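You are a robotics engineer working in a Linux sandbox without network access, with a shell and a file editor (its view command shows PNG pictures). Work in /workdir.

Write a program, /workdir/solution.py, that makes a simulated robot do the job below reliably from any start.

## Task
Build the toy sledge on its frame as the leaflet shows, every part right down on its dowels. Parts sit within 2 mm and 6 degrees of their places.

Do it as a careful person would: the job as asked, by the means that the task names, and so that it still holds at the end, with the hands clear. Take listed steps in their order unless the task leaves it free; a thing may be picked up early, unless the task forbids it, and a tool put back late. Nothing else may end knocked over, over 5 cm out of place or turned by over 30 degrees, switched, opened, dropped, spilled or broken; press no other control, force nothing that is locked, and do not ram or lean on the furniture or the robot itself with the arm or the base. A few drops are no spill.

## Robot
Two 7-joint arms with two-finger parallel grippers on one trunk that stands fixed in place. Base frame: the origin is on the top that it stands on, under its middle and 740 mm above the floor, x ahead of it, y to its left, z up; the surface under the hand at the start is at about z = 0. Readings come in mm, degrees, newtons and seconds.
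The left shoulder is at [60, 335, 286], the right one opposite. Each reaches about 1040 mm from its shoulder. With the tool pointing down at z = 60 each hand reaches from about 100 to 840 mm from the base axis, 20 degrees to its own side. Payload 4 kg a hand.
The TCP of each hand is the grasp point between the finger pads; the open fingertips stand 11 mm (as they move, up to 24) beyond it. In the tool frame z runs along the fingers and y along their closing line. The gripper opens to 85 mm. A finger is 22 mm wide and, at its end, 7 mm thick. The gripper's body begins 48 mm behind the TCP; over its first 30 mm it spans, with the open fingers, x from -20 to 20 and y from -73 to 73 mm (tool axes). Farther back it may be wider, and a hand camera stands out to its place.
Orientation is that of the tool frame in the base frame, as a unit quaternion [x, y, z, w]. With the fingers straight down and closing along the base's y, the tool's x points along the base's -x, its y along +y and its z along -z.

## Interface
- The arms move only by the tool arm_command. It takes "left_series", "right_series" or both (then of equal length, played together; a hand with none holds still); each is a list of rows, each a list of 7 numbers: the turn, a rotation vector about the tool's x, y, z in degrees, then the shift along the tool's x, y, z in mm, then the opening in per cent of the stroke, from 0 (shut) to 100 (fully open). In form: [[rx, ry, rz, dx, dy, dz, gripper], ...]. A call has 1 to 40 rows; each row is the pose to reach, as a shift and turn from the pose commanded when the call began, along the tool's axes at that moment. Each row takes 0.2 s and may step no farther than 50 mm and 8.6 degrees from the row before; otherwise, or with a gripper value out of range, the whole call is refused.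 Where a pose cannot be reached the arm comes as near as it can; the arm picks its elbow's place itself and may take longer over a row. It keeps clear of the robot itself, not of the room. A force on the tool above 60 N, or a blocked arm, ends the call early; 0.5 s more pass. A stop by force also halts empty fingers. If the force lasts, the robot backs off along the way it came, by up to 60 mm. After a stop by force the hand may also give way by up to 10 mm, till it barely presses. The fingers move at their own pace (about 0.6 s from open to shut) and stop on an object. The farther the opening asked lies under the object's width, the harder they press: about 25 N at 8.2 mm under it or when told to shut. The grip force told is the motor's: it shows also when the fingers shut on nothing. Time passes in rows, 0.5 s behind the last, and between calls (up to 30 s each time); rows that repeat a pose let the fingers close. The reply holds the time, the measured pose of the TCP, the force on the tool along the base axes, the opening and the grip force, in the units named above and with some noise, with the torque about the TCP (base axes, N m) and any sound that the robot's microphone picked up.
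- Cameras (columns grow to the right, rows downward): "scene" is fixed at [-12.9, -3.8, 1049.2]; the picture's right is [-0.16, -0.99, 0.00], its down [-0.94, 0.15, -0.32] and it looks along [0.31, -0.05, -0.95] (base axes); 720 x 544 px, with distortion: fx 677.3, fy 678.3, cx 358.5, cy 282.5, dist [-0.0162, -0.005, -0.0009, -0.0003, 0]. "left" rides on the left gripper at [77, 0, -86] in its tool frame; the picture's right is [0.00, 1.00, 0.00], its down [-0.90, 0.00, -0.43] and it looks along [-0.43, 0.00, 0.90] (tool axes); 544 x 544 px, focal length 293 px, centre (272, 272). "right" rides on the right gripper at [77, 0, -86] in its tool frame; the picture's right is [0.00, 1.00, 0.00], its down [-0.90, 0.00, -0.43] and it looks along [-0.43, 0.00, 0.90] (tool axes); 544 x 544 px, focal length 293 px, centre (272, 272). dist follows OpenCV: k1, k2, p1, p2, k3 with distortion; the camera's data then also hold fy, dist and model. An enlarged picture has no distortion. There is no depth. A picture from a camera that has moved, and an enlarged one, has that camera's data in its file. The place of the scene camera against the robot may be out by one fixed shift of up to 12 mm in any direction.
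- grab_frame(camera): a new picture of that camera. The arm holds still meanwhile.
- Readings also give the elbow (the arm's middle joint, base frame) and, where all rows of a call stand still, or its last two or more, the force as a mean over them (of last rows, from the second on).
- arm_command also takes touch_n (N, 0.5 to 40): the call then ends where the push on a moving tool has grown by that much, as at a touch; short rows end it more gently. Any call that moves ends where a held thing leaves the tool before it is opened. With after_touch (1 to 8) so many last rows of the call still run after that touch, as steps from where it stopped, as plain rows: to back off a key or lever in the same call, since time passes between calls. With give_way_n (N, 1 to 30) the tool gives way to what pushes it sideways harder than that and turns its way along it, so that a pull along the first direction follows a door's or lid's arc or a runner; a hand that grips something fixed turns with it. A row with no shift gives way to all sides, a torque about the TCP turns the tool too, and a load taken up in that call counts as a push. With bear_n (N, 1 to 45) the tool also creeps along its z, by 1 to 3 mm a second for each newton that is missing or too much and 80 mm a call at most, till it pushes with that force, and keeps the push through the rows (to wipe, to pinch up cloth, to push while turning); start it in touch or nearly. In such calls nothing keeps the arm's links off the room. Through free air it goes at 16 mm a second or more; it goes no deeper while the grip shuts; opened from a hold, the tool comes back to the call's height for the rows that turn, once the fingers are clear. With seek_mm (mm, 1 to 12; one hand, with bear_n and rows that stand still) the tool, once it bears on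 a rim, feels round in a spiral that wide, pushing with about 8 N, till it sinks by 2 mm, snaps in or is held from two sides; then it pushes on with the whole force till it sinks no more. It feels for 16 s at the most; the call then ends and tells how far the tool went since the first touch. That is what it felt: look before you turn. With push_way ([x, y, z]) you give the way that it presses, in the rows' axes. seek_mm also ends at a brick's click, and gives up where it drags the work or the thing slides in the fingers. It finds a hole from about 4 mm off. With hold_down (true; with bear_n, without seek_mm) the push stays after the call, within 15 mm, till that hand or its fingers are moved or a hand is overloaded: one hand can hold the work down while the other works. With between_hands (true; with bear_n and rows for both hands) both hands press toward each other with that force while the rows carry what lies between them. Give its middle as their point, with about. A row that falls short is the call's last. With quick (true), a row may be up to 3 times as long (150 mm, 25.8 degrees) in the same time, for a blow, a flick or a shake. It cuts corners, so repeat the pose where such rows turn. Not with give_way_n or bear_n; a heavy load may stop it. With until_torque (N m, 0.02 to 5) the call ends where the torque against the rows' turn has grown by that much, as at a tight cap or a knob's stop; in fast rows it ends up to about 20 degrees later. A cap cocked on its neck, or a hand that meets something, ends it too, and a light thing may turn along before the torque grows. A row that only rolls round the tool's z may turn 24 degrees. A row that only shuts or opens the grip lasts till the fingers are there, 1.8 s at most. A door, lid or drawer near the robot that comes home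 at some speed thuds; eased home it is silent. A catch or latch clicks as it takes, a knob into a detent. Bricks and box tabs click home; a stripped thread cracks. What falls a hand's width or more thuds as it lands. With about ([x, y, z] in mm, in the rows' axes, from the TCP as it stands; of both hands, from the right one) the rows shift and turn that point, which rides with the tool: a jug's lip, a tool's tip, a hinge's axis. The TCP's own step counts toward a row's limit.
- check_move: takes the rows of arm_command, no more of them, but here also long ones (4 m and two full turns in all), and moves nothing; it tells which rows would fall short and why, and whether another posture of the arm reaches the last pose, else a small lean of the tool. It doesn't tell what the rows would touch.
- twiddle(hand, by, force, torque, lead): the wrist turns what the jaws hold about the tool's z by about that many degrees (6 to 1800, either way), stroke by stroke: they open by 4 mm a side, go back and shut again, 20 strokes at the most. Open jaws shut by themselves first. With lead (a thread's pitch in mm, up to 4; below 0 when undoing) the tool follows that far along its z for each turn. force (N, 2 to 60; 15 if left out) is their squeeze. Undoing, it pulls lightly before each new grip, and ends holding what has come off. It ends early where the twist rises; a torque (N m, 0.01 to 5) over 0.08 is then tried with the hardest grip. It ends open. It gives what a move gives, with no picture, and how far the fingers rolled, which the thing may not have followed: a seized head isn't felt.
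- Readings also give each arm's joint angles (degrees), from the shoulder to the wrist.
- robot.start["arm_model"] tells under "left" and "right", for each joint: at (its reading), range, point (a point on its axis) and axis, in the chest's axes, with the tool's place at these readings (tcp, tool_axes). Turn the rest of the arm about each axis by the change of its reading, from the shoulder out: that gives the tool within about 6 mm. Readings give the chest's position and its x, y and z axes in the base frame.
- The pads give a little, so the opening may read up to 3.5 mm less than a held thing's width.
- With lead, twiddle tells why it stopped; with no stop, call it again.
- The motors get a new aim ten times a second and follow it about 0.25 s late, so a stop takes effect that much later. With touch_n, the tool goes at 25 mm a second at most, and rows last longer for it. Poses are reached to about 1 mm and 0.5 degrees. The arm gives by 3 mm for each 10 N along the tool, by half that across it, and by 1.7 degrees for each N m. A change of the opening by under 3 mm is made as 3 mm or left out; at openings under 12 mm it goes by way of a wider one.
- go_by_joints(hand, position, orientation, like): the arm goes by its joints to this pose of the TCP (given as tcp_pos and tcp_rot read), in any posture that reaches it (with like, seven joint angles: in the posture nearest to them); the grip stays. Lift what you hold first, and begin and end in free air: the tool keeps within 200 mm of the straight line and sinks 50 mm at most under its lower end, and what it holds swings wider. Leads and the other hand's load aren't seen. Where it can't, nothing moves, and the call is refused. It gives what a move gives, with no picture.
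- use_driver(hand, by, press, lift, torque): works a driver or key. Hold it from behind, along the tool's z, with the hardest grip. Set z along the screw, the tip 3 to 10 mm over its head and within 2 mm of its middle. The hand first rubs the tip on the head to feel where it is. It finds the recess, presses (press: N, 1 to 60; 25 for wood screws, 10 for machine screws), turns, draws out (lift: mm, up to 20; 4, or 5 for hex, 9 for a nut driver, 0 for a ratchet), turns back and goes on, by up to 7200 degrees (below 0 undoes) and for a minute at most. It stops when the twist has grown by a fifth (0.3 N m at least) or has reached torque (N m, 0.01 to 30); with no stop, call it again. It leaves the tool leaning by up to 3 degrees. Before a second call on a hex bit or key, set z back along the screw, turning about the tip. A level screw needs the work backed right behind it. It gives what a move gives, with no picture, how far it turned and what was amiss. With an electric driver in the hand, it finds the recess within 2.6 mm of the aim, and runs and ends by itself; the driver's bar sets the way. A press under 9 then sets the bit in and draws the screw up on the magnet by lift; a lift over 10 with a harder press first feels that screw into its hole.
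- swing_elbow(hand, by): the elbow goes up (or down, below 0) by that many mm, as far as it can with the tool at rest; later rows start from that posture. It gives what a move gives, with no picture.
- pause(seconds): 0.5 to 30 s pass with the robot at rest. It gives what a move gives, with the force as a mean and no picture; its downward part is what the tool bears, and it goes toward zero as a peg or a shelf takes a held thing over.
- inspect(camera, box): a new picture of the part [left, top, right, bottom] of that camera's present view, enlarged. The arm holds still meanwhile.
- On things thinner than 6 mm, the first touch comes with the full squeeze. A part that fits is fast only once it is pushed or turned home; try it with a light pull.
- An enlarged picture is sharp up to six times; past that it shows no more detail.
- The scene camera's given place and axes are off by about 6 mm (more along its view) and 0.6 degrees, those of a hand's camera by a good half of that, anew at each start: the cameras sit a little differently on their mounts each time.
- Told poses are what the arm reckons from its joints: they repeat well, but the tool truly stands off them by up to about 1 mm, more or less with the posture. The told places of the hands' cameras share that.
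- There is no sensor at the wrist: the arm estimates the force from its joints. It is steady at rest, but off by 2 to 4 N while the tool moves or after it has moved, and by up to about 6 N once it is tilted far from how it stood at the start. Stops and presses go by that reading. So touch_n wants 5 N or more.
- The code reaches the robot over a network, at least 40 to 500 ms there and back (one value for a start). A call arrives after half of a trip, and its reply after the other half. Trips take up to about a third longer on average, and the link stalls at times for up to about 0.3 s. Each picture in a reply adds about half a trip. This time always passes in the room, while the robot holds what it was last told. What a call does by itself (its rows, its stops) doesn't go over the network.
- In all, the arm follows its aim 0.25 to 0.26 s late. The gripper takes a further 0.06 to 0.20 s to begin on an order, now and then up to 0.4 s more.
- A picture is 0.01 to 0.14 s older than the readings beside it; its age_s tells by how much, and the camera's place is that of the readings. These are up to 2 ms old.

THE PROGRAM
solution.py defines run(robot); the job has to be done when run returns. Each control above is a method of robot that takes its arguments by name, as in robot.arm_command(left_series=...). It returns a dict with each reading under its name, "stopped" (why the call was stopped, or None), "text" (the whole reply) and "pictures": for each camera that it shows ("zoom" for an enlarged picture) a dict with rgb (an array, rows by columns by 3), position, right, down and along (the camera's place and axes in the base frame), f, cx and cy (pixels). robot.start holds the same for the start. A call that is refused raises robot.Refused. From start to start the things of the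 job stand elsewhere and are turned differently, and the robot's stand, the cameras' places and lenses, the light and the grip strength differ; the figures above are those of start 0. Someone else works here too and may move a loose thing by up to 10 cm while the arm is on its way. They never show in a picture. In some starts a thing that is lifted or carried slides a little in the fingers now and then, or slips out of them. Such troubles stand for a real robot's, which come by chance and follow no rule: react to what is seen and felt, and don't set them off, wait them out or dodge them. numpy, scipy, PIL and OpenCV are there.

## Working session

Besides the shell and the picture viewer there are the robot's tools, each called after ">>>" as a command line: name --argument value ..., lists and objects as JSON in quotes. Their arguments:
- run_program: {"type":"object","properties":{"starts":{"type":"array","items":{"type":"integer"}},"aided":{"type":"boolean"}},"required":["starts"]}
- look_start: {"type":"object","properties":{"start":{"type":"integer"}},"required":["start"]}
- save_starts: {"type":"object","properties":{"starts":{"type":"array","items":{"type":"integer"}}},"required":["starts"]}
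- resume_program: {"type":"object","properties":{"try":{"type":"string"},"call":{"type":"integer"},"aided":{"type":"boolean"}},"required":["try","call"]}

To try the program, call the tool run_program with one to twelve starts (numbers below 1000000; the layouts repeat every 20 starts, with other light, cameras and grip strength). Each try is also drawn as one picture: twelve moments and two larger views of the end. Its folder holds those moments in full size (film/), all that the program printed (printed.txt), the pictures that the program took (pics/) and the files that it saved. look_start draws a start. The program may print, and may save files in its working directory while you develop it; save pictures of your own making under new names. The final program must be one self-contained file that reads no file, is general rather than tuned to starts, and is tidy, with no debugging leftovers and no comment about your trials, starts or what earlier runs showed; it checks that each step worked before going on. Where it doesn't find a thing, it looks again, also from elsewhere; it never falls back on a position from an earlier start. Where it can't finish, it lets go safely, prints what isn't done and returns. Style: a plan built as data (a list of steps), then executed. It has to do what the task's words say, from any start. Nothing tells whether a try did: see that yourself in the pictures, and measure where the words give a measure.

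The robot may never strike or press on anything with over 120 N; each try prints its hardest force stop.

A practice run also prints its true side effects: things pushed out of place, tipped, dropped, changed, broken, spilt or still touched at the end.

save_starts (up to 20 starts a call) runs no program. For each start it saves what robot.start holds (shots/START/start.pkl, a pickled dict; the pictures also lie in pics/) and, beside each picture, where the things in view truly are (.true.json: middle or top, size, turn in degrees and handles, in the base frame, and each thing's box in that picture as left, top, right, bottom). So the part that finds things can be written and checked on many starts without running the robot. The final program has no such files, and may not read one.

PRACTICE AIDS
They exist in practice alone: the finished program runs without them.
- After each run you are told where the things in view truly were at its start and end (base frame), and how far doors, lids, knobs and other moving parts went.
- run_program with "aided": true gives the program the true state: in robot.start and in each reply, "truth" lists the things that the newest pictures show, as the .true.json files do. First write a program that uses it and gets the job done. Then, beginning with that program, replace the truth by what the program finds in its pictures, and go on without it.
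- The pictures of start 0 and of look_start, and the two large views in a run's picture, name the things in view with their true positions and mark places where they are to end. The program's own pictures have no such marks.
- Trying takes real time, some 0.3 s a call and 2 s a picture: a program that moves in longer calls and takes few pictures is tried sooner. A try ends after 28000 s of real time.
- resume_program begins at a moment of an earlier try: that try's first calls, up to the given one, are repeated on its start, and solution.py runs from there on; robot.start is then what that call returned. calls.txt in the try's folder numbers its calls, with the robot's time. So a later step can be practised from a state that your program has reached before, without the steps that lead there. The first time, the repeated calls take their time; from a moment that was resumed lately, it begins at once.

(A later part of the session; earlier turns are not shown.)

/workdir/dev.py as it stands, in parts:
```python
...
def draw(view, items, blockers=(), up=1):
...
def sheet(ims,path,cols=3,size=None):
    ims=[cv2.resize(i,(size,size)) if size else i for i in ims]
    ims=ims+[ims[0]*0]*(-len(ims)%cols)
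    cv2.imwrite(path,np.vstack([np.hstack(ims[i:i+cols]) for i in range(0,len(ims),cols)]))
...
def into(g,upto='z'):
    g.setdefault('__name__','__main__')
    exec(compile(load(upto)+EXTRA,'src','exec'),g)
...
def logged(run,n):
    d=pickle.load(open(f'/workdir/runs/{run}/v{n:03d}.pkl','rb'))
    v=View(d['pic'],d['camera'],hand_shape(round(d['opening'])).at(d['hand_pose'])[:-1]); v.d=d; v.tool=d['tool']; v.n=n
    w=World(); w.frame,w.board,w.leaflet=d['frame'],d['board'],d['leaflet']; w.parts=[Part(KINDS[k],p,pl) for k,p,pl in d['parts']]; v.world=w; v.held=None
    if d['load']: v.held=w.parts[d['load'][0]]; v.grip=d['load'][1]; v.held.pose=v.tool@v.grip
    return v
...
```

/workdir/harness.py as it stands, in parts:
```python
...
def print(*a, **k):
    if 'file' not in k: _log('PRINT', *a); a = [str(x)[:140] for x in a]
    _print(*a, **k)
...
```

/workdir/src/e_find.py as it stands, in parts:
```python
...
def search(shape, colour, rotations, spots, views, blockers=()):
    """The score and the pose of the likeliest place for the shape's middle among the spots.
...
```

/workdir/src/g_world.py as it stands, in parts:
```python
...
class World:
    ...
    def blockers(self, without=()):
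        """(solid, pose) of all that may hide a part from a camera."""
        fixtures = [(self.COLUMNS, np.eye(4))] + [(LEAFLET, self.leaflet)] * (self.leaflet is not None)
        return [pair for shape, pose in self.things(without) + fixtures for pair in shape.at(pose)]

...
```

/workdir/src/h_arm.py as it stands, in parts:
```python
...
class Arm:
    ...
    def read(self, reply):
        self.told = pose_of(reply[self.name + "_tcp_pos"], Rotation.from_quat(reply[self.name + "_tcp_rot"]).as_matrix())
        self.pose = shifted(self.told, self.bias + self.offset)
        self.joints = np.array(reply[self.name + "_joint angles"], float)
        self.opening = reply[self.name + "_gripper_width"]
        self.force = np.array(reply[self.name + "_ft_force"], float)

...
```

>>> run_program --starts '[2,3,6,9,10,7]' --aided true

```text
start 2: the program ran to its end; ended at 656 s after 329 calls; force stops 0; side effects: none; picture: runs/012_start2/film.png
truly, at the start (base frame, mm): deck slat middle [319.0, 322.0, 14.0], turned -62.0 degrees; deck slat middle [181.0, 219.0, 11.0], turned -57.0 degrees; deck slat middle [470.0, 376.0, 14.0], turned 146.0 degrees; turned post middle [280.0, -134.0, 39.0], turned 126.0 degrees; turned post middle [240.0, -206.0, 39.0], turned 115.0 degrees; turned post middle [162.0, -333.0, 7.0], turned 96.0 degrees; turned post middle [271.0, -374.0, 39.0], turned -102.0 degrees; side rail middle [467.0, -347.0, 14.0], turned 80.0 degrees; side rail middle [347.0, -256.0, 14.0], turned -112.0 degrees; back rest middle [477.0, 249.0, 30.0], turned 76.0 degrees; glitter knob middle [362.0, -161.0, 19.0], turned 159.0 degrees; glitter knob middle [318.0, -134.0, 19.0], turned 171.0 degrees; sledge frame middle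 [414.0, 14.0, 45.0], turned -90.0 degrees; sledge leaflet middle [656.0, 32.0, 133.0], turned -89.0 degrees; sledge kit board middle [364.0, 16.0, 9.0], turned -90.0 degrees; green t-shirt middle [383.0, 553.0, 32.0], its own corners (two of the hem, then the upper outer ends) [[378.0, 632.0, 1.0], [387.0, 560.0, 1.0], [285.0, 504.0, 1.0], [460.0, 608.0, 1.0]], the middle of its top edge [361.0, 469.0, 5.0], 20% lying open
truly, at the end (base frame, mm): deck slat middle [415.0, 26.0, 62.0], turned -90.0 degrees; deck slat middle [379.0, 26.0, 62.0], turned -90.0 degrees; deck slat middle [451.0, 26.0, 62.0], turned 90.0 degrees; turned post middle [451.0, 83.0, 96.0], turned 156.0 degrees; turned post middle [451.0, -30.0, 96.0], turned 173.0 degrees; turned post middle [379.0, -30.0, 96.0], turned 146.0 degrees; turned post middle [379.0, 82.0, 96.0], turned 32.0 degrees; side rail middle [451.0, 27.0, 112.0], turned 90.0 degrees; side rail middle [378.0, 26.0, 112.0], turned -90.0 degrees; back rest middle [415.0, 82.0, 137.0], turned 0.0 degrees; glitter knob middle [451.0, -30.0, 127.0], turned 144.0 degrees; glitter knob middle [379.0, -30.0, 127.0], turned 155.0 degrees; red velvet cloth middle [348.0, -506.0, 20.0], its own corners [[416.0, -557.0, 2.0], [376.0, -465.0, 0.0], [349.0, -395.0, 0.0], [281.0, -496.0, 2.0]], 17% lying open; green t-shirt middle [383.0, 553.0, 32.0], its own corners (two of the hem, then the upper outer ends) [[378.0, 632.0, 1.0], [387.0, 560.0, 1.0], [285.0, 504.0, 1.0], [460.0, 608.0, 1.0]], the middle of its top edge [361.0, 469.0, 5.0], 20% lying open
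The sledge is built.
sim 656 s, real 1200 s, 92 pictures

start 3: the program ran to its end; ended at 621 s after 319 calls; force stops 0; side effects: none; picture: runs/012_start3/film.png
truly, at the start (base frame, mm): deck slat middle [277.0, 242.0, 14.0], turned 92.0 degrees; deck slat middle [229.0, 286.0, 14.0], turned -90.0 degrees; deck slat middle [345.0, 286.0, 14.0], turned -90.0 degrees; turned post middle [185.0, -147.0, 39.0], turned 95.0 degrees; turned post middle [107.0, -211.0, 30.0], turned 159.0 degrees; turned post middle [180.0, -216.0, 39.0], turned 113.0 degrees; turned post middle [178.0, -267.0, 39.0], turned 163.0 degrees; side rail middle [282.0, -312.0, 14.0], turned 88.0 degrees; side rail middle [397.0, -323.0, 14.0], turned -4.0 degrees; back rest middle [451.0, 295.0, 30.0], turned -164.0 degrees; glitter knob middle [388.0, -381.0, 19.0], turned -79.0 degrees; glitter knob middle [450.0, -229.0, 19.0], turned -73.0 degrees; sledge leaflet middle [602.0, -40.0, 133.0], turned -92.0 degrees; sledge frame middle [364.0, 14.0, 45.0], turned -90.0 degrees; sledge kit board middle [314.0, 16.0, 9.0], turned -90.0 degrees; green t-shirt middle [333.0, 553.0, 32.0], its own corners (two of the hem, then the upper outer ends) [[328.0, 632.0, 1.0], [337.0, 560.0, 1.0], [235.0, 504.0, 1.0], [410.0, 608.0, 1.0]], the middle of its top edge [311.0, 469.0, 5.0], 20% lying open
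truly, at the end (base frame, mm): deck slat middle [364.0, 25.0, 62.0], turned 90.0 degrees; deck slat middle [328.0, 25.0, 62.0], turned -90.0 degrees; deck slat middle [400.0, 26.0, 62.0], turned -90.0 degrees; turned post middle [400.0, 82.0, 96.0], turned 155.0 degrees; turned post middle [328.0, 81.0, 96.0], turned -156.0 degrees; turned post middle [400.0, -30.0, 96.0], turned 37.0 degrees; turned post middle [329.0, -31.0, 96.0], turned -108.0 degrees; side rail middle [328.0, 26.0, 112.0], turned 90.0 degrees; side rail middle [400.0, 26.0, 112.0], turned 90.0 degrees; back rest middle [364.0, 81.0, 137.0], turned -180.0 degrees; glitter knob middle [329.0, -31.0, 127.0], turned -34.0 degrees; glitter knob middle [400.0, -30.0, 127.0], turned -65.0 degrees; green t-shirt middle [333.0, 553.0, 32.0], its own corners (two of the hem, then the upper outer ends) [[328.0, 632.0, 1.0], [337.0, 560.0, 1.0], [235.0, 504.0, 1.0], [410.0, 608.0, 1.0]], the middle of its top edge [311.0, 469.0, 5.0], 20% lying open; red velvet cloth middle [298.0, -506.0, 20.0], its own corners [[366.0, -557.0, 2.0], [326.0, -465.0, 0.0], [299.0, -395.0, 0.0], [231.0, -496.0, 2.0]], 17% lying open
fit the right slat: the right arm found no clear way
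The sledge is built.
sim 620 s, real 1157 s, 90 pictures

start 6: the program ran to its end; ended at 805 s after 337 calls; force stops 0; side effects: none; picture: runs/012_start6/film.png
truly, at the start (base frame, mm): deck slat middle [302.0, 328.0, 14.0], turned -85.0 degrees; deck slat middle [165.0, 209.0, 14.0], turned -153.0 degrees; deck slat middle [345.0, 286.0, 14.0], turned -90.0 degrees; turned post middle [211.0, -175.0, 39.0], turned -113.0 degrees; turned post middle [144.0, -414.0, 7.0], turned -19.0 degrees; turned post middle [249.0, -250.0, 39.0], turned 151.0 degrees; turned post middle [199.0, -340.0, 39.0], turned 163.0 degrees; side rail middle [388.0, -256.0, 14.0], turned -91.0 degrees; side rail middle [395.0, -369.0, 14.0], turned 175.0 degrees; back rest middle [460.0, 327.0, 30.0], turned -132.0 degrees; glitter knob middle [467.0, -276.0, 19.0], turned -16.0 degrees; glitter knob middle [316.0, -304.0, 19.0], turned 139.0 degrees; sledge frame middle [364.0, 14.0, 45.0], turned -90.0 degrees; sledge leaflet middle [594.0, -35.0, 133.0], turned -90.0 degrees; sledge kit board middle [314.0, 16.0, 9.0], turned -90.0 degrees
truly, at the end (base frame, mm): deck slat middle [365.0, 27.0, 62.0], turned -90.0 degrees; deck slat middle [328.0, 27.0, 62.0], turned -90.0 degrees; deck slat middle [401.0, 27.0, 62.0], turned -90.0 degrees; turned post middle [401.0, 83.0, 96.0], turned -173.0 degrees; turned post middle [329.0, -29.0, 96.0], turned -71.0 degrees; turned post middle [329.0, 83.0, 96.0], turned 121.0 degrees; turned post middle [401.0, -29.0, 96.0], turned 134.0 degrees; side rail middle [329.0, 27.0, 112.0], turned -90.0 degrees; side rail middle [401.0, 27.0, 112.0], turned -90.0 degrees; back rest middle [365.0, 83.0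, 137.0], turned -180.0 degrees; glitter knob middle [401.0, -28.0, 127.0], turned -1.0 degrees; glitter knob middle [328.0, -29.0, 127.0], turned 78.0 degrees; red velvet cloth middle [298.0, -506.0, 20.0], its own corners [[366.0, -557.0, 2.0], [326.0, -465.0, 0.0], [299.0, -395.0, 0.0], [231.0, -496.0, 2.0]], 17% lying open; green t-shirt middle [333.0, 553.0, 32.0], its own corners (two of the hem, then the upper outer ends) [[328.0, 632.0, 1.0], [337.0, 560.0, 1.0], [235.0, 504.0, 1.0], [410.0, 608.0, 1.0]], the middle of its top edge [311.0, 469.0, 5.0], 20% lying open
fit the front right post: the left arm could not change its posture
The sledge is built.
sim 805 s, real 1424 s, 90 pictures

start 9: the program ran to its end; ended at 709 s after 338 calls; force stops 0; side effects: none; picture: runs/012_start9/film.png
truly, at the start (base frame, mm): deck slat middle [357.0, 261.0, 14.0], turned -65.0 degrees; deck slat middle [272.0, 276.0, 14.0], turned 84.0 degrees; deck slat middle [430.0, 224.0, 14.0], turned -88.0 degrees; turned post middle [311.0, -278.0, 39.0], turned 85.0 degrees; turned post middle [265.0, -360.0, 39.0], turned 79.0 degrees; turned post middle [201.0, -396.0, 39.0], turned 73.0 degrees; turned post middle [219.0, -248.0, 39.0], turned -86.0 degrees; side rail middle [369.0, -249.0, 14.0], turned 100.0 degrees; side rail middle [371.0, -376.0, 14.0], turned 161.0 degrees; back rest middle [495.0, 281.0, 30.0], turned 108.0 degrees; glitter knob middle [518.0, -301.0, 19.0], turned 148.0 degrees; glitter knob middle [567.0, -407.0, 10.0], turned -41.0 degrees; sledge frame middle [414.0, -36.0, 45.0], turned -90.0 degrees; sledge leaflet middle [659.0, -95.0, 133.0], turned -92.0 degrees; sledge kit board middle [364.0, -34.0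, 9.0], turned -90.0 degrees
truly, at the end (base frame, mm): deck slat middle [415.0, -24.0, 62.0], turned -90.0 degrees; deck slat middle [379.0, -23.0, 62.0], turned 90.0 degrees; deck slat middle [451.0, -23.0, 62.0], turned -90.0 degrees; turned post middle [451.0, 32.0, 96.0], turned 41.0 degrees; turned post middle [451.0, -80.0, 96.0], turned 49.0 degrees; turned post middle [379.0, -80.0, 96.0], turned 43.0 degrees; turned post middle [379.0, 33.0, 96.0], turned -130.0 degrees; side rail middle [451.0, -24.0, 112.0], turned 90.0 degrees; side rail middle [379.0, -23.0, 112.0], turned -90.0 degrees; back rest middle [415.0, 32.0, 137.0], turned 0.0 degrees; glitter knob middle [451.0, -79.0, 127.0], turned 158.0 degrees; glitter knob middle [379.0, -80.0, 127.0], turned 168.0 degrees; green t-shirt middle [383.0, 503.0, 32.0], its own corners (two of the hem, then the upper outer ends) [[378.0, 582.0, 1.0], [387.0, 510.0, 1.0], [285.0, 454.0, 1.0], [460.0, 558.0, 1.0]], the middle of its top edge [361.0, 419.0, 5.0], 20% lying open; red velvet cloth middle [348.0, -556.0, 20.0], its own corners [[416.0, -607.0, 2.0], [376.0, -515.0, 0.0], [349.0, -445.0, 0.0], [281.0, -546.0, 2.0]], 17% lying open
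fit the left knob: the fingers did not close on it
The sledge is built.
sim 709 s, real 1324 s, 94 pictures

start 10: the program ran to its end; ended at 1300 s after 533 calls; force stops 0; side effects: none; picture: runs/012_start10/film.png
truly, at the start (base frame, mm): deck slat middle [337.0, 336.0, 14.0], turned -90.0 degrees; deck slat middle [279.0, 336.0, 14.0], turned -90.0 degrees; deck slat middle [470.0, 400.0, 14.0], turned 171.0 degrees; turned post middle [276.0, -82.0, 39.0], turned -86.0 degrees; turned post middle [168.0, -194.0, 7.0], turned 98.0 degrees; turned post middle [236.0, -268.0, 39.0], turned -44.0 degrees; turned post middle [296.0, -325.0, 39.0], turned -126.0 degrees; side rail middle [354.0, -204.0, 14.0], turned -90.0 degrees; side rail middle [409.0, -204.0, 14.0], turned -90.0 degrees; back rest middle [542.0, 333.0, 28.0], turned -29.0 degrees; glitter knob middle [494.0, -162.0, 19.0], turned -5.0 degrees; glitter knob middle [525.0, -286.0, 19.0], turned -164.0 degrees; sledge frame middle [414.0, 64.0, 45.0], turned -90.0 degrees; sledge leaflet middle [669.0, 58.0, 133.0], turned -90.0 degrees; sledge kit board middle [364.0, 66.0, 9.0], turned -90.0 degrees
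truly, at the end (base frame, mm): deck slat middle [413.0, 76.0, 62.0], turned -90.0 degrees; deck slat middle [450.0, 76.0, 65.0], turned -90.0 degrees; deck slat middle [444.0, 80.0, 50.0], turned 112.0 degrees; turned post middle [276.0, -82.0, 39.0], turned -86.0 degrees; turned post middle [168.0, -194.0, 7.0], turned 98.0 degrees; turned post middle [236.0, -268.0, 39.0], turned -44.0 degrees; turned post middle [296.0, -325.0, 39.0], turned -126.0 degrees; side rail middle [354.0, -204.0, 14.0], turned -90.0 degrees; side rail middle [409.0, -204.0, 14.0], turned -90.0 degrees; back rest middle [542.0, 333.0, 28.0], turned -29.0 degrees; glitter knob middle [494.0, -162.0, 19.0], turned -5.0 degrees; glitter knob middle [525.0, -286.0, 19.0], turned -164.0 degrees; red velvet cloth middle [348.0, -456.0, 20.0], its own corners [[415.0, -507.0, 2.0], [376.0, -415.0, 0.0], [349.0, -345.0, 0.0], [281.0, -446.0, 2.0]], 17% lying open; green t-shirt middle [383.0, 603.0, 32.0], its own corners (two of the hem, then the upper outer ends) [[379.0, 682.0, 1.0], [387.0, 610.0, 1.0], [285.0, 554.0, 1.0], [460.0, 658.0, 1.0]], the middle of its top edge [361.0, 519.0, 5.0], 20% lying open; sledge frame middle [414.0, 65.0, 45.0], turned -90.0 degrees
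fit the left slat: the left arm did not get where it was sent (stopped in row 15 (left hand): the held thing left the tool; the commanded po
fit the left slat: it does not go onto its dowels
fit the left slat: it does not go onto its dowels
fit the left slat: it does not go onto its dowels
fit the left slat: it does not go right down
fit the left slat: it does not go right down
fit the left slat: it is no longer where it was
fit the left slat: it is no longer where it was
Not done: fit the left slat; fit the right slat; fit the rear left post; fit the rear right post; fit the front left post; fit the front rig
sim 1300 s, real 2293 s, 158 pictures

start 7: the program ran to its end; ended at 901 s after 380 calls; force stops 0; side effects: none; picture: runs/012_start7/film.png
truly, at the start (base frame, mm): deck slat middle [337.0, 336.0, 14.0], turned -90.0 degrees; deck slat middle [196.0, 265.0, 13.0], turned 126.0 degrees; deck slat middle [395.0, 336.0, 14.0], turned -90.0 degrees; turned post middle [203.0, -110.0, 39.0], turned 162.0 degrees; turned post middle [90.0, -217.0, 30.0], turned 30.0 degrees; turned post middle [234.0, -202.0, 39.0], turned -59.0 degrees; turned post middle [168.0, -199.0, 7.0], turned -92.0 degrees; side rail middle [326.0, -188.0, 14.0], turned 76.0 degrees; side rail middle [438.0, -195.0, 14.0], turned 131.0 degrees; back rest middle [523.0, 393.0, 30.0], turned 93.0 degrees; glitter knob middle [471.0, -315.0, 19.0], turned -33.0 degrees; glitter knob middle [527.0, -189.0, 19.0], turned -14.0 degrees; sledge frame middle [414.0, 64.0, 45.0], turned -90.0 degrees; sledge leaflet middle [664.0, 106.0, 133.0], turned -92.0 degrees; sledge kit board middle [364.0, 66.0, 9.0], turned -90.0 degrees; green t-shirt middle [383.0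, 603.0, 32.0], its own corners (two of the hem, then the upper outer ends) [[379.0, 682.0, 1.0], [387.0, 610.0, 1.0], [285.0, 554.0, 1.0], [460.0, 658.0, 1.0]], the middle of its top edge [361.0, 519.0, 5.0], 20% lying open
truly, at the end (base frame, mm): deck slat middle [414.0, 77.0, 62.0], turned -90.0 degrees; deck slat middle [378.0, 77.0, 62.0], turned 90.0 degrees; deck slat middle [450.0, 77.0, 62.0], turned -90.0 degrees; turned post middle [450.0, 133.0, 96.0], turned -138.0 degrees; turned post middle [378.0, 132.0, 96.0], turned 90.0 degrees; turned post middle [379.0, 20.0, 96.0], turned -105.0 degrees; turned post middle [450.0, 21.0, 96.0], turned 149.0 degrees; side rail middle [378.0, 76.0, 112.0], turned 90.0 degrees; side rail middle [450.0, 76.0, 112.0], turned 90.0 degrees; back rest middle [414.0, 132.0, 137.0], turned 0.0 degrees; glitter knob middle [379.0, 21.0, 127.0], turned -3.0 degrees; glitter knob middle [450.0, 21.0, 127.0], turned -17.0 degrees; red velvet cloth middle [348.0, -456.0, 20.0], its own corners [[415.0, -507.0, 2.0], [376.0, -415.0, 0.0], [349.0, -345.0, 0.0], [281.0, -446.0, 2.0]], 17% lying open; green t-shirt middle [383.0, 603.0, 32.0], its own corners (two of the hem, then the upper outer ends) [[379.0, 682.0, 1.0], [387.0, 610.0, 1.0], [285.0, 554.0, 1.0], [460.0, 658.0, 1.0]], the middle of its top edge [361.0, 519.0, 5.0], 20% lying open; sledge frame middle [414.0, 65.0, 45.0], turned -90.0 degrees
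fit the middle slat: the left arm did not get where it was sent (stopped in row 2 (left hand): the held thing left the tool; the commanded p
fit the front left post: the left arm found no clear way
The sledge is built.
sim 901 s, real 1701 s, 108 pictures
```

```bash
cd /workdir; grep -nE "PRINT|likeliest|CONFIRM|NOTE_T| way |MAP" runs/012_start10/dev.txt | sed 's/  */ /g' | cut -c1-150 | awk 'NR>18' | head -70
```

```text
98: 94.3 c35 CONFIRM post
108: 108.6 c41 likeliest post [15, 16] 0.34 (array([ 167.6, -193.6, 7.3]), 91)
112: 108.6 c41 likeliest post [9, 10, 11, 12] 0.16 (array([ 296., -324., 39.]), 0)
113: 108.6 c41 CONFIRM post
120: 121.9 c45 likeliest post [17, 18] 0.40 (array([ 295.6, -324.4, 39. ]), 0)
125: 121.9 c45 way white slat [336. 336. 13.5] left final cost 3.8 -91/0 > -90/0 open 38 32 grip [ 0. 0. 21.81]
134: 132.8 c50 likeliest white slat [19, 20] 0.53 (array([336.6, 337.8, 13.5]), 0)
138: 132.8 c50 way white slat [337.3 337.2 13.8] left final cost 3.3 -90/0 > -90/0 open 38 32 grip [ 0. 0. 24.31]
192: 160.8 c68 way red slat [470. 400. 13.5] left final cost 4.7 170/0 > 89/0 open 38 27 grip [ 0. 0. 24.31]
199: 179.9 c72 likeliest red slat [25, 26] 0.61 (array([470.6, 400.6, 13.5]), 0)
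203: 179.9 c72 way red slat [469.9 400.4 13.1] left final cost 4.2 170/0 > 89/0 open 38 27 grip [ 0. -0. 24.31]
215: 192.5 c77 PRINT fit the left slat: the left arm did not get where it was sent (stopped in row 15 (left hand): the held thing left the tool; the c
222: 196.7 c80 likeliest red slat [27] 0.15 (array([446. , 114. , 13.5]), 0)
226: 203.2 c82 likeliest red slat [27, 28] 0.15 (array([428. , 108. , 13.5]), 0)
227: 203.2 c82 NOTE_TUMBLED
247: 203.2 c82 CONFIRM red slat
254: 220.8 c86 likeliest red slat [29, 30] 0.16 (array([446. , 114.5, 13.5]), 0)
258: 220.8 c86 way red slat [280. 336. 13.5] right final cost 13.3 88/-14 > 89/-15 open 38 27 grip [ 0. -0. 25.51]
268: 264.8 c92 likeliest red slat [31, 32] 0.53 (array([279.4, 337.8, 13.5]), 0)
272: 264.8 c92 way red slat [278.7 336.7 13.5] right final cost 11.2 90/-15 > 89/-15 open 38 27 grip [ 0. 0. 25.51]
442: 362.8 c149 PRINT fit the left slat: it does not go onto its dowels
462: 380.8 c156 way red slat [405.8 306.2 14.9] left final cost 5.0 119/0 > 89/1 open 38 27 grip [ 0. 0. 24.31]
471: 399.6 c161 likeliest red slat [47, 48] 0.49 (array([406.4, 305.7, 13.5]), 0)
475: 399.6 c161 way red slat [405.8 306.2 13.4] left final cost 4.5 119/0 > 89/0 open 38 27 grip [-0. 0. 24.31]
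650: 480.7 c219 PRINT fit the left slat: it does not go onto its dowels
669: 493.3 c226 MAP_TABLE
681: 504.2 c232 likeliest red slat [64, 65] 0.61 (array([366. , 366. , 13.5]), 0)
682: 504.2 c232 likeliest red slat [64, 65] 0.29 (array([436. , 68. , 13.5]), 0)
683: 504.2 c232 likeliest back rest [64, 65] 0.38 (array([538. , 336. , 20.4]), 0)
684: 504.2 c232 likeliest knob [64, 65] 0.58 (array([ 494. , -162. , 18.7]), 0)
685: 504.2 c232 likeliest knob [64, 65] 0.39 (array([ 522. , -286. , 18.7]), 0)
686: 504.2 c232 likeliest side rail [64, 65] 0.38 (array([ 352. , -204. , 13.5]), 0)
687: 504.2 c232 likeliest side rail [64, 65] 0.33 (array([ 408. , -204. , 13.5]), 0)
688: 504.2 c232 likeliest post [64, 65] 0.29 (array([274., -80., 39.]), 0)
689: 504.2 c232 likeliest post [64, 65] 0.16 (array([346., 490., 30.]), 0)
693: 517.1 c234 likeliest red slat [64, 65, 66] 0.29 (array([436. , 68. , 13.5]), 0)
694: 517.1 c234 likeliest back rest [64, 65, 66] 0.38 (array([538. , 336. , 20.4]), 0)
695: 517.1 c234 likeliest side rail [64, 65, 66] 0.33 (array([ 408. , -204. , 13.5]), 0)
696: 517.1 c234 likeliest post [64, 65, 66] 0.16 (array([346., 490., 30.]), 0)
700: 525.4 c236 likeliest red slat [64, 65, 66, 67] 0.29 (array([436. , 68. , 13.5]), 0)
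701: 525.4 c236 CONFIRM red slat
708: 536.2 c240 likeliest red slat [68, 69] 0.22 (array([466.6, 92.6, 13.5]), 0)
730: 536.2 c240 likeliest back rest [64, 65, 66, 67] 0.38 (array([538. , 336. , 20.4]), 0)
731: 536.2 c240 CONFIRM back rest
738: 558.2 c244 likeliest back rest [70, 71] 0.37 (array([538.2, 332.6, 20.4]), 0)
742: 558.2 c244 likeliest side rail [64, 65, 66, 67] 0.33 (array([ 408. , -204. , 13.5]), 0)
743: 558.2 c244 CONFIRM side rail
752: 573.6 c249 likeliest side rail [72, 73] 0.52 (array([ 408.7, -203.3, 13.5]), 0)
756: 573.6 c249 likeliest post [64, 65, 66, 67] 0.16 (array([346., 490., 30.]), 0)
757: 573.6 c249 CONFIRM post
766: 587.2 c254 likeliest post [74, 75] 0.14 (array([316.8, 512.4, 7.3]), 91)
781: 587.2 c254 likeliest post [64, 65, 66, 67] 0.14 (array([136. , 148. , 7.3]), 91)
782: 587.2 c254 CONFIRM post
789: 605.4 c258 likeliest post [76, 77] 0.00 None
792: 605.4 c258 likeliest post [64, 65, 66, 67] 0.12 (array([308. , 514. , 7.3]), 91)
793: 605.4 c258 CONFIRM post
800: 620.2 c262 likeliest post [78, 79] 0.15 (array([329.2, 506.4, 7.3]), 91)
815: 620.2 c262 likeliest post [64, 65, 66, 67] 0.10 (array([ 300., -318., 39.]), 0)
819: 635.4 c264 likeliest post [65, 66, 67, 80] 0.11 (array([378. , 500. , 7.3]), 91)
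820: 635.4 c264 CONFIRM post
827: 647.3 c268 likeliest post [81, 82] 0.11 (array([377.6, 508. , 7.3]), 91)
841: 647.3 c268 likeliest post [65, 66, 67, 80] 0.08 (array([50. , 8. , 7.3]), 91)
845: 661.3 c270 likeliest post [66, 67, 80, 83] 0.08 (array([50. , 8. , 7.3]), 91)
852: 673.4 c274 likeliest post [67, 80, 83, 84] 0.43 (array([ 236., -268., 39.]), 0)
853: 673.4 c274 likeliest post [67, 80, 83, 84] 0.26 (array([ 166. , -200. , 7.3]), 91)
854: 673.4 c274 likeliest post [67, 80, 83, 84] 0.15 (array([ 168. , -190. , 7.3]), 91)
855: 673.4 c274 CONFIRM post
865: 690.2 c280 likeliest post [85, 86] 0.27 (array([ 167.6, -191.6, 7.3]), 91)
870: 690.2 c280 way red slat [366. 366. 13.5] left final cost 5.9 88/0 > 89/-1 open 38 27 grip [ 0. 0. 24.31]
879: 706.2 c285 likeliest red slat [87, 88] 0.55 (array([366.6, 365.4, 13.5]), 0)
```

View /workdir/runs/012_start10/film.png

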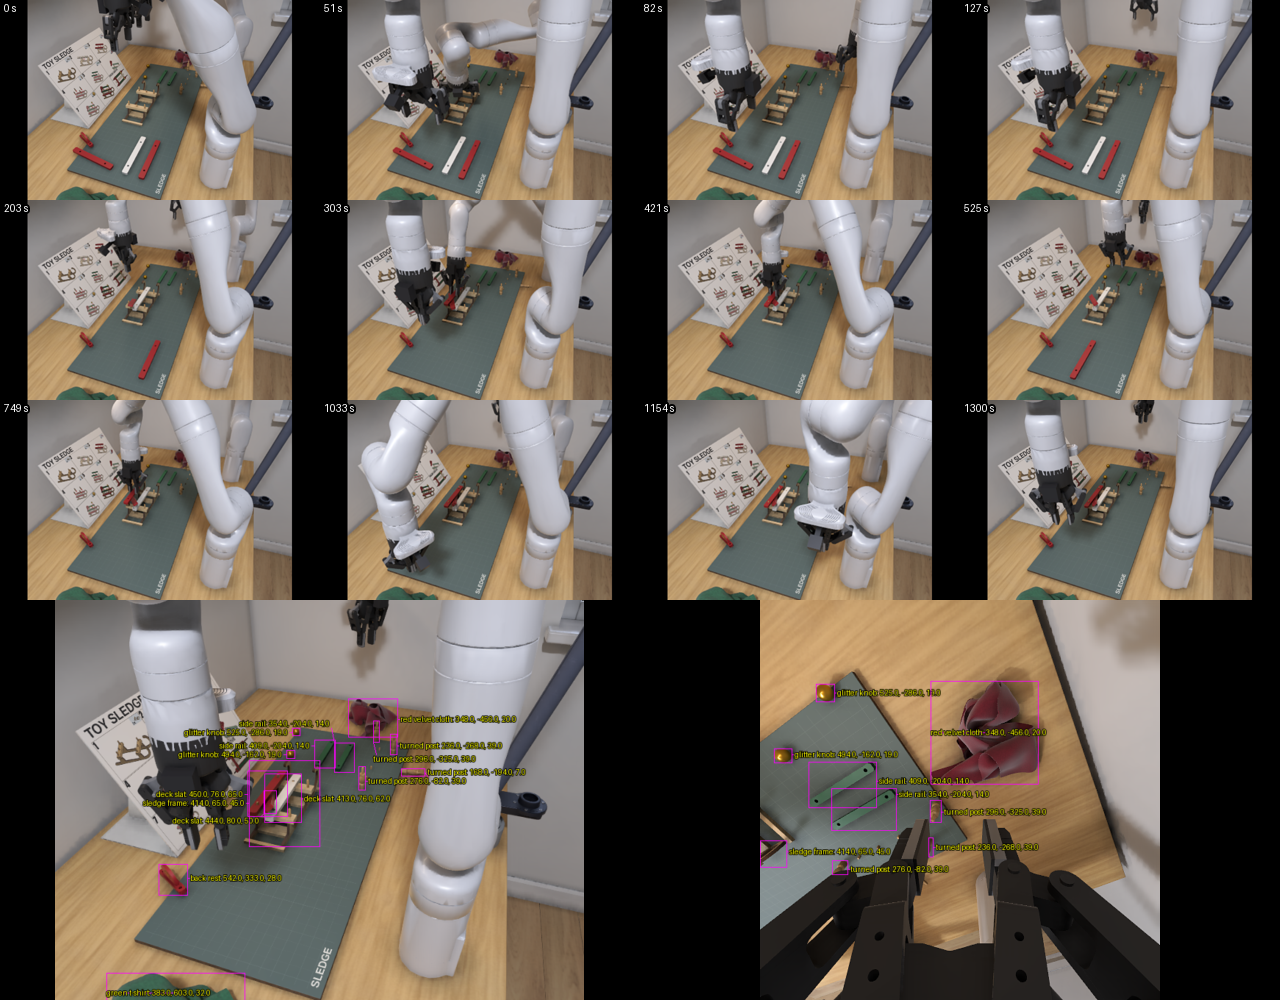

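```bash
cd /workdir; sed -n '226,257p;700,730p;764,781p;798,815p' runs/012_start10/dev.txt | grep -E "measure|likel" | awk '{q=$0; sub(/.*q=/,"",q); if ($0 ~ /likel/ || q+0>0.5 || NR%3==0) print}' | sed 's/  */ /g' | cut -c1-120; cat > t27.py <<'E'
import dev,sys; dev.into(globals())
# t27 RUN nparts n.. : overlay the loose parts known at view nparts on views n..
run=sys.argv[1]; w=logged(run,int(sys.argv[2])).world; ims=[]
for p in w.loose: print(p.kind.name,p.middle,p.pose[:3,0],p.pose[:3,2])
for n in map(int,sys.argv[3:]):
    v=logged(run,n); ims.append(draw(v,[(p.kind.shape,p.pose) for p in w.loose],[b for b in w.blockers(w.loose)]))
sheet(ims,'tmp/v.png',min(3,len(ims)),size=544)
E
python3 t27.py 012_start10 31 27 29 30
```

```text
 203.2 c82 likeliest red slat [27, 28] 0.15 (array([428. , 108. , 13.5]), 0)
 203.2 c82 measure r85 [27, 28] q=0.54 seen=669 merit=260 [ 2.35 -2.1 -1.75 -0.11 -1.07 7.98]
 203.2 c82 measure r85 [27, 28] q=0.29 seen=622 merit=349 [-5.98 36.93 18.1 0.22 -1. 2.81]
 203.2 c82 measure r85 [27, 28] q=0.94 seen=673 merit=594 [ 7.34 -10.34 -7.6 -0.03 -1.38 6.07]
 203.2 c82 measure r85 [27, 28] q=0.93 seen=675 merit=590 [-6.52 27.13 13.08 -0.03 -1.38 6.06]
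 203.2 c82 measure r85 [27, 28] q=0.94 seen=673 merit=585 [ 20.88 -47.98 -28.16 -0.03 -1.38 6.07]
 203.2 c82 measure r85 [27, 28] q=0.94 seen=673 merit=594 [ 6.44 -9.5 -7.14 0.59 -1.65 5.52]
 203.2 c82 measure r85 [27, 28] q=0.93 seen=675 merit=590 [-7.39 27.87 13.73 0.59 -1.65 5.52]
 203.2 c82 measure r85 [27, 28] q=0.64 seen=634 merit=279 [ 6.54 -9.34 -7.2 -3.92 -2.41 -1.42]
 203.2 c82 measure r85 [27, 28] q=0.93 seen=675 merit=585 [ 20.02 -47.02 -27.9 0.59 -1.65 5.52]
 203.2 c82 measure r85 [27, 28] q=0.56 seen=685 merit=305 [ 6.02 -7.11 -4.38 -0.81 -0.79 5.32]
 203.2 c82 measure r85 [27, 28] q=0.92 seen=668 merit=644 [-3. 28.96 13.48 -0.4 -2.61 9.56]
 203.2 c82 measure r85 [27, 28] q=0.93 seen=674 merit=579 [ 23.73 -47.73 -25.22 -0.45 -2.6 9.44]
 203.2 c82 measure r85 [27, 28] q=0.93 seen=675 merit=596 [-0.03 0.03 0.03 -0.05 0.01 -0.1 ]
 203.2 c82 measure r85 [27, 28] q=0.93 seen=675 merit=596 [ 0. -0.01 -0.01 0. -0. 0. ]
 203.2 c82 measure r85 [27, 28] q=0.93 seen=675 merit=596 [ 0. -0.01 -0.01 0. -0. 0. ]
 220.8 c86 likeliest red slat [29, 30] 0.16 (array([446. , 114.5, 13.5]), 0)
 220.8 c86 measure r85 [29, 30] q=0.92 seen=726 merit=637 [-0.14 0.08 0.07 -0.14 0.08 -0.15]
 525.4 c236 likeliest red slat [64, 65, 66, 67] 0.29 (array([436. , 68. , 13.5]), 0)
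 536.2 c240 likeliest red slat [68, 69] 0.22 (array([466.6, 92.6, 13.5]), 0)
 536.2 c240 measure r85 [68, 69] q=0.15 seen=577 merit=65 [ 0.05 0.04 0.36 -2.18 -0.31 -0.1 ]
 536.2 c240 measure r85 [68, 69] q=0.64 seen=664 merit=452 [ 3.96 0.57 0.53 -0.52 -2.83 1.4 ]
 536.2 c240 measure r85 [68, 69] q=0.52 seen=664 merit=244 [-6.92 16.94 8.13 -0.7 -1.92 2.16]
 536.2 c240 measure r85 [68, 69] q=0.27 seen=601 merit=296 [-12.42 10.66 8.24 2.04 3.58 -0.62]
 536.2 c240 measure r85 [68, 69] q=0.91 seen=691 merit=702 [ 9.7 -8.55 -3.65 0.27 -2.79 4.29]
 536.2 c240 measure r85 [68, 69] q=0.63 seen=662 merit=450 [ 1.86 2.95 -0.36 0.56 -1.47 1.62]
 536.2 c240 measure r85 [68, 69] q=0.51 seen=668 merit=244 [-9.22 18.98 7.27 0.45 -0.64 2.34]
 536.2 c240 measure r85 [68, 69] q=0.57 seen=664 merit=418 [ 13.62 -14.83 -8.7 5.01 -3.72 5.51]
 536.2 c240 measure r85 [68, 69] q=0.91 seen=691 merit=703 [ 7.8 -6.08 -4.6 1.39 -1.48 4.49]
 536.2 c240 measure r85 [68, 69] q=0.63 seen=661 merit=446 [ 3.1 2.91 2.01 -0.46 -3.22 1.04]
 536.2 c240 measure r85 [68, 69] q=0.91 seen=691 merit=702 [ 8.84 -6.29 -2.14 0.41 -3.28 3.88]
 536.2 c240 measure r85 [68, 69] q=0.57 seen=664 merit=421 [ 13.08 -15.88 -6.41 2.62 -3.99 5.97]
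 536.2 c240 measure r85 [68, 69] q=0.91 seen=691 merit=702 [ 7.47 -7.03 -2.24 -1.01 -1.74 4.94]
 536.2 c240 measure r85 [68, 69] q=0.91 seen=691 merit=705 [ 0. -0. -0. 0. -0. 0.]
 536.2 c240 measure r85 [68, 69] q=0.91 seen=691 merit=705 [ 0. -0. -0. -0. 0. 0.]
 536.2 c240 measure r85 [68, 69] q=0.91 seen=691 merit=705 [ 0. -0. -0. 0. -0. -0.]
 536.2 c240 likeliest back rest [64, 65, 66, 67] 0.38 (array([538. , 336. , 20.4]), 0)
 587.2 c254 likeliest post [74, 75] 0.14 (array([316.8, 512.4, 7.3]), 91)
 587.2 c254 measure r31 [74, 75] q=0.28 seen=363 merit=87 [0.07 0.13 0.72 2.95 1.17 0.16]
 587.2 c254 measure r31 [74, 75] q=0.22 seen=369 merit=55 [-0.61 3.47 4.46 -0.63 -4.34 -1.06]
 587.2 c254 measure r31 [74, 75] q=0.19 seen=372 merit=44 [-0.16 -4.67 4.15 -0.55 0.72 -0.72]
 587.2 c254 measure r31 [74, 75] q=0.25 seen=380 merit=59 [-0.11 0.69 -0.01 0.15 0.02 0.52]
 587.2 c254 likeliest post [64, 65, 66, 67] 0.14 (array([136. , 148. , 7.3]), 91)
 620.2 c262 likeliest post [78, 79] 0.15 (array([329.2, 506.4, 7.3]), 91)
 620.2 c262 measure r31 [78, 79] q=0.25 seen=354 merit=66 [ 1.39 2.83 -0.6 1.63 -0.14 -1.15]
 620.2 c262 measure r31 [78, 79] q=0.25 seen=241 merit=44 [-0.23 -9.47 2.52 -1.26 0.36 3.92]
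 620.2 c262 measure r31 [78, 79] q=0.28 seen=257 merit=51 [ 1.49 -8.51 -1.51 3.52 1.68 -3.55]
 620.2 c262 measure r31 [78, 79] q=0.29 seen=243 merit=45 [ 3.75 -3.96 -8.55 4.01 -7.05 0.38]
 620.2 c262 measure r31 [78, 79] q=0.28 seen=252 merit=49 [-0.01 -6.19 1.22 1.78 -0.25 -2.01]
 620.2 c262 likeliest post [64, 65, 66, 67] 0.10 (array([ 300., -318., 39.]), 0)
red slat [280.  336.   13.5] [0.03 1.   0.  ] [0. 0. 1.]
back rest [540.   336.    20.45] [-0.91  0.42  0.  ] [0. 0. 1.]
knob [ 494.   -162.     18.74] [1. 0. 0.] [0. 0. 1.]
knob [ 524.   -286.     18.74] [1. 0. 0.] [0. 0. 1.]
side rail [ 352.  -204.    13.5] [-0.03  1.    0.  ] [0. 0. 1.]
post [274. -80.  39.] [1. 0. 0.] [0. 0. 1.]
post [ 236. -268.   39.] [1. 0. 0.] [0. 0. 1.]
side rail [ 408.44 -203.6    13.47] [ 0.  1. -0.] [-0.  0.  1.]
post [ 167.53 -194.03    7.48] [ 0.01  0.   -1.  ] [-0.99 -0.13 -0.01]
post [ 295.6  -324.65   39.22] [ 1.  0. -0.] [0. 0. 1.]
red slat [442.83 110.39  53.79] [ 0.29 -0.83 -0.48] [-0.    0.5  -0.86]
```

View /workdir/tmp/v.png

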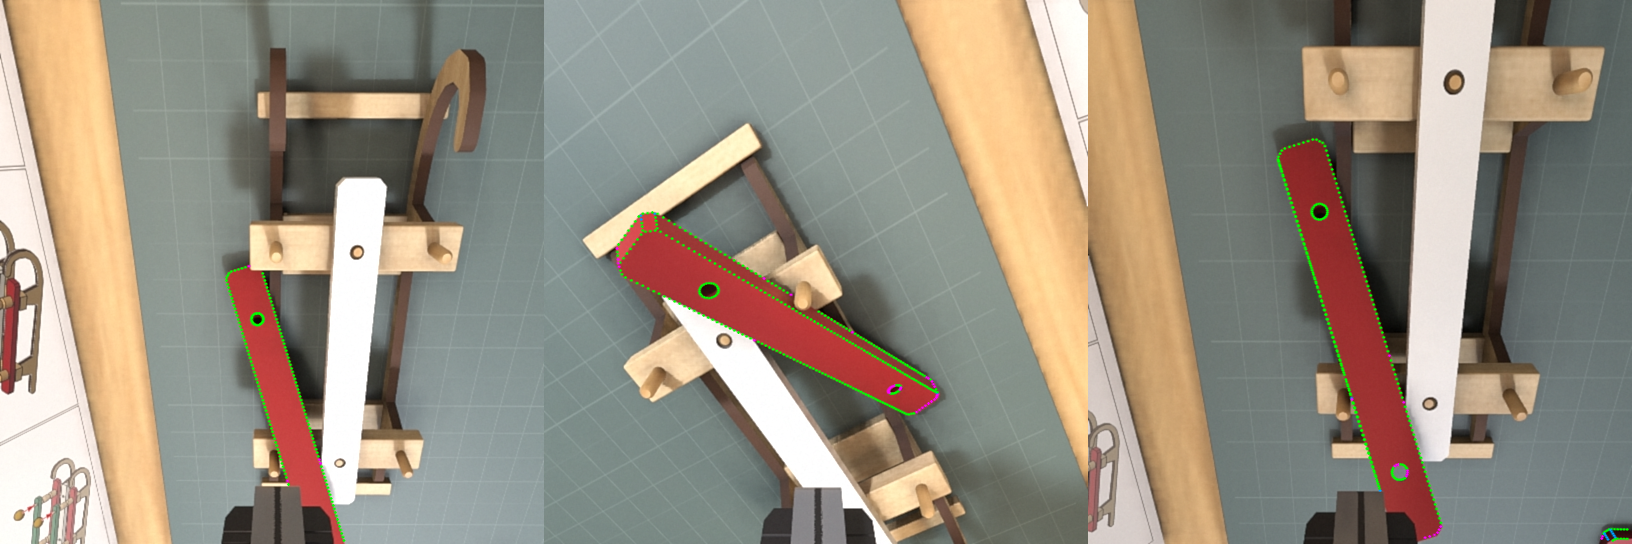

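```bash
cd /workdir; python3 - <<'E'
import re,glob,collections
Q=collections.defaultdict(list)
for f in glob.glob('runs/012_start[23679]/dev.txt'):
    L=open(f).read().split('\n')
    for i,l in enumerate(L):
        m=re.search(r'likeliest (.*?) \[.*?\] ([\d.]+)',l)
        if m and 'measure' in L[i+1]:
            qs=[];j=i+1
            while 'measure' in L[j]: qs.append(float(re.search(r'q=([\d.]+)',L[j])[1])); j+=1
            Q[m[1]].append((max(qs),float(m[2]),len(qs)))
for k,v in Q.items(): print(k,len(v),sorted(v)[:7])
E
for s in 3 6 9 7; do echo == $s; grep -n -B7 -A1 "PRINT fit" runs/012_start$s/dev.txt | sed 's/  */ /g; s/ M \[[^]]*\]//' | grep -v "miss" | cut -c1-190; done
```

```text
white slat 7 [(0.81, 0.46, 3), (0.82, 0.62, 3), (0.91, 0.47, 22), (0.93, 0.5, 3), (0.95, 0.63, 3), (0.96, 0.65, 3), (0.97, 0.65, 3)]
red slat 10 [(0.91, 0.55, 3), (0.97, 0.53, 3), (0.98, 0.62, 3), (0.99, 0.39, 3), (0.99, 0.42, 3), (0.99, 0.49, 3), (0.99, 0.53, 3)]
post 34 [(0.24, 0.11, 13), (0.32, 0.13, 13), (0.36, 0.16, 14), (0.82, 0.18, 3), (0.85, 0.22, 3), (0.85, 0.29, 3), (0.86, 0.31, 3)]
side rail 10 [(0.88, 0.44, 3), (0.92, 0.54, 3), (0.94, 0.61, 3), (0.97, 0.53, 3), (0.98, 0.54, 3), (0.98, 0.55, 3), (0.98, 0.56, 3)]
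back rest 6 [(0.91, 0.58, 3), (0.95, 0.56, 3), (0.97, 0.56, 3), (0.97, 0.61, 3), (0.98, 0.52, 3), (0.98, 0.55, 3)]
knob 14 [(0.66, 0.23, 6), (0.86, 0.75, 7), (0.95, 0.69, 7), (0.95, 0.74, 7), (0.97, 0.72, 7), (0.97, 0.74, 7), (0.97, 0.75, 7)]
== 3
228- 174.9 c81 measure r85 [26] q=0.86 seen=721 merit=572 [-0.03 0.06 -0.05 0.3 0.85 -0.17]
229- 174.9 c81 measure r85 [26] q=0.98 seen=325 merit=309 [ 0.03 -0.59 0.08 -0.09 0.11 -0.04]
230- 174.9 c81 APPROACH red slat
231- 174.9 c81 way red slat [228. 286. 13.5] right final cost 8.1 -91/0 > -90/0 open 38 27 grip [ 0. 0. 24.31]
232- 193.1 c82 arm l 14 [360.1 439.2 269.1] F [ 0.3 -0.6 3.9] w 32.1 0.0 
234- 193.1 c82 approach SETBACK the right arm found no clear way
235: 193.1 c82 PRINT fit the right slat: the right arm found no clear way
236- 193.1 c82 RECOVER
== 6
541- 509.8 c190 arm l 1 [347.9 243. 36.5] F [2. 0.8 0. ] w 14.8 26.5 
543- 511.0 c191 arm l 2 [348. 242.9 48.6] F [ 1.3 0. -1.5] w 14.8 26.7 
545- 514.4 c192 arm l 6 [343.2 228.2 213.4] F [ 1.2 0.2 -1.6] w 14.8 26.9 
547: 514.4 c192 PRINT fit the front right post: the left arm could not change its posture
548- 514.4 c192 RECOVER
== 9
782- 563.7 c270 arm r 1 [ 516.4 -305.6 35.6] F [-2.8 2.1 0.1] w 0.0 33.6 
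784- 565.1 c271 arm r 1 [ 516.4 -305.6 35.5] F [-2.8 2.2 0.1] w 40.0 0.1 
786- 566.2 c272 arm r 2 [ 513.6 -317.6 84.3] F [-0.5 4.2 -0.6] w 40.0 0.0 
788- 566.2 c272 take SETBACK the fingers did not close on it
789: 566.2 c272 PRINT fit the left knob: the fingers did not close on it
790- 566.2 c272 RECOVER
== 7
197- 201.5 c68 arm l 7 {'touch_n': 8.0} [336.6 336.2 37.8] F [-1.3 0.7 1.2] w 38.5 0.0 
199- 202.6 c69 arm l 1 [336.6 336.2 37.9] F [-0.7 1.7 2.4] w 19.9 39.7 
201- 204.0 c70 arm l 2 [336.9 335.9 49.6] F [-1.7 0.4 2.3] w 0.0 27.8 stopped in row 2 (left hand): the held thing left the tool; the commanded pose is now the 
203- 204.0 c70 take SETBACK the left arm did not get where it was sent (stopped in row 2 (left hand): the held thing left the tool; the commanded pose is now the measured one)
204: 204.0 c70 PRINT fit the middle slat: the left arm did not get where it was sent (stopped in row 2 (left hand): the held thing left the tool; the commanded pose is now the measured one)
205- 204.0 c70 RECOVER
--
624- 545.4 c205 arm l 7 {'touch_n': 8.0} [ 172.3 -198.4 27.2] F [0.8 1.2 2.1] w 31.8 0.1 
626- 546.5 c206 arm l 1 [ 172.4 -198.6 27. ] F [0.8 1.2 2.2] w 14.7 39.7 
628- 547.5 c207 arm l 2 [ 172.6 -199.2 39. ] F [ 0. -1.5 2.7] w 14.7 40.1 
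630: 547.5 c207 PRINT fit the front left post: the left arm found no clear way
631- 547.5 c207 RECOVER
```

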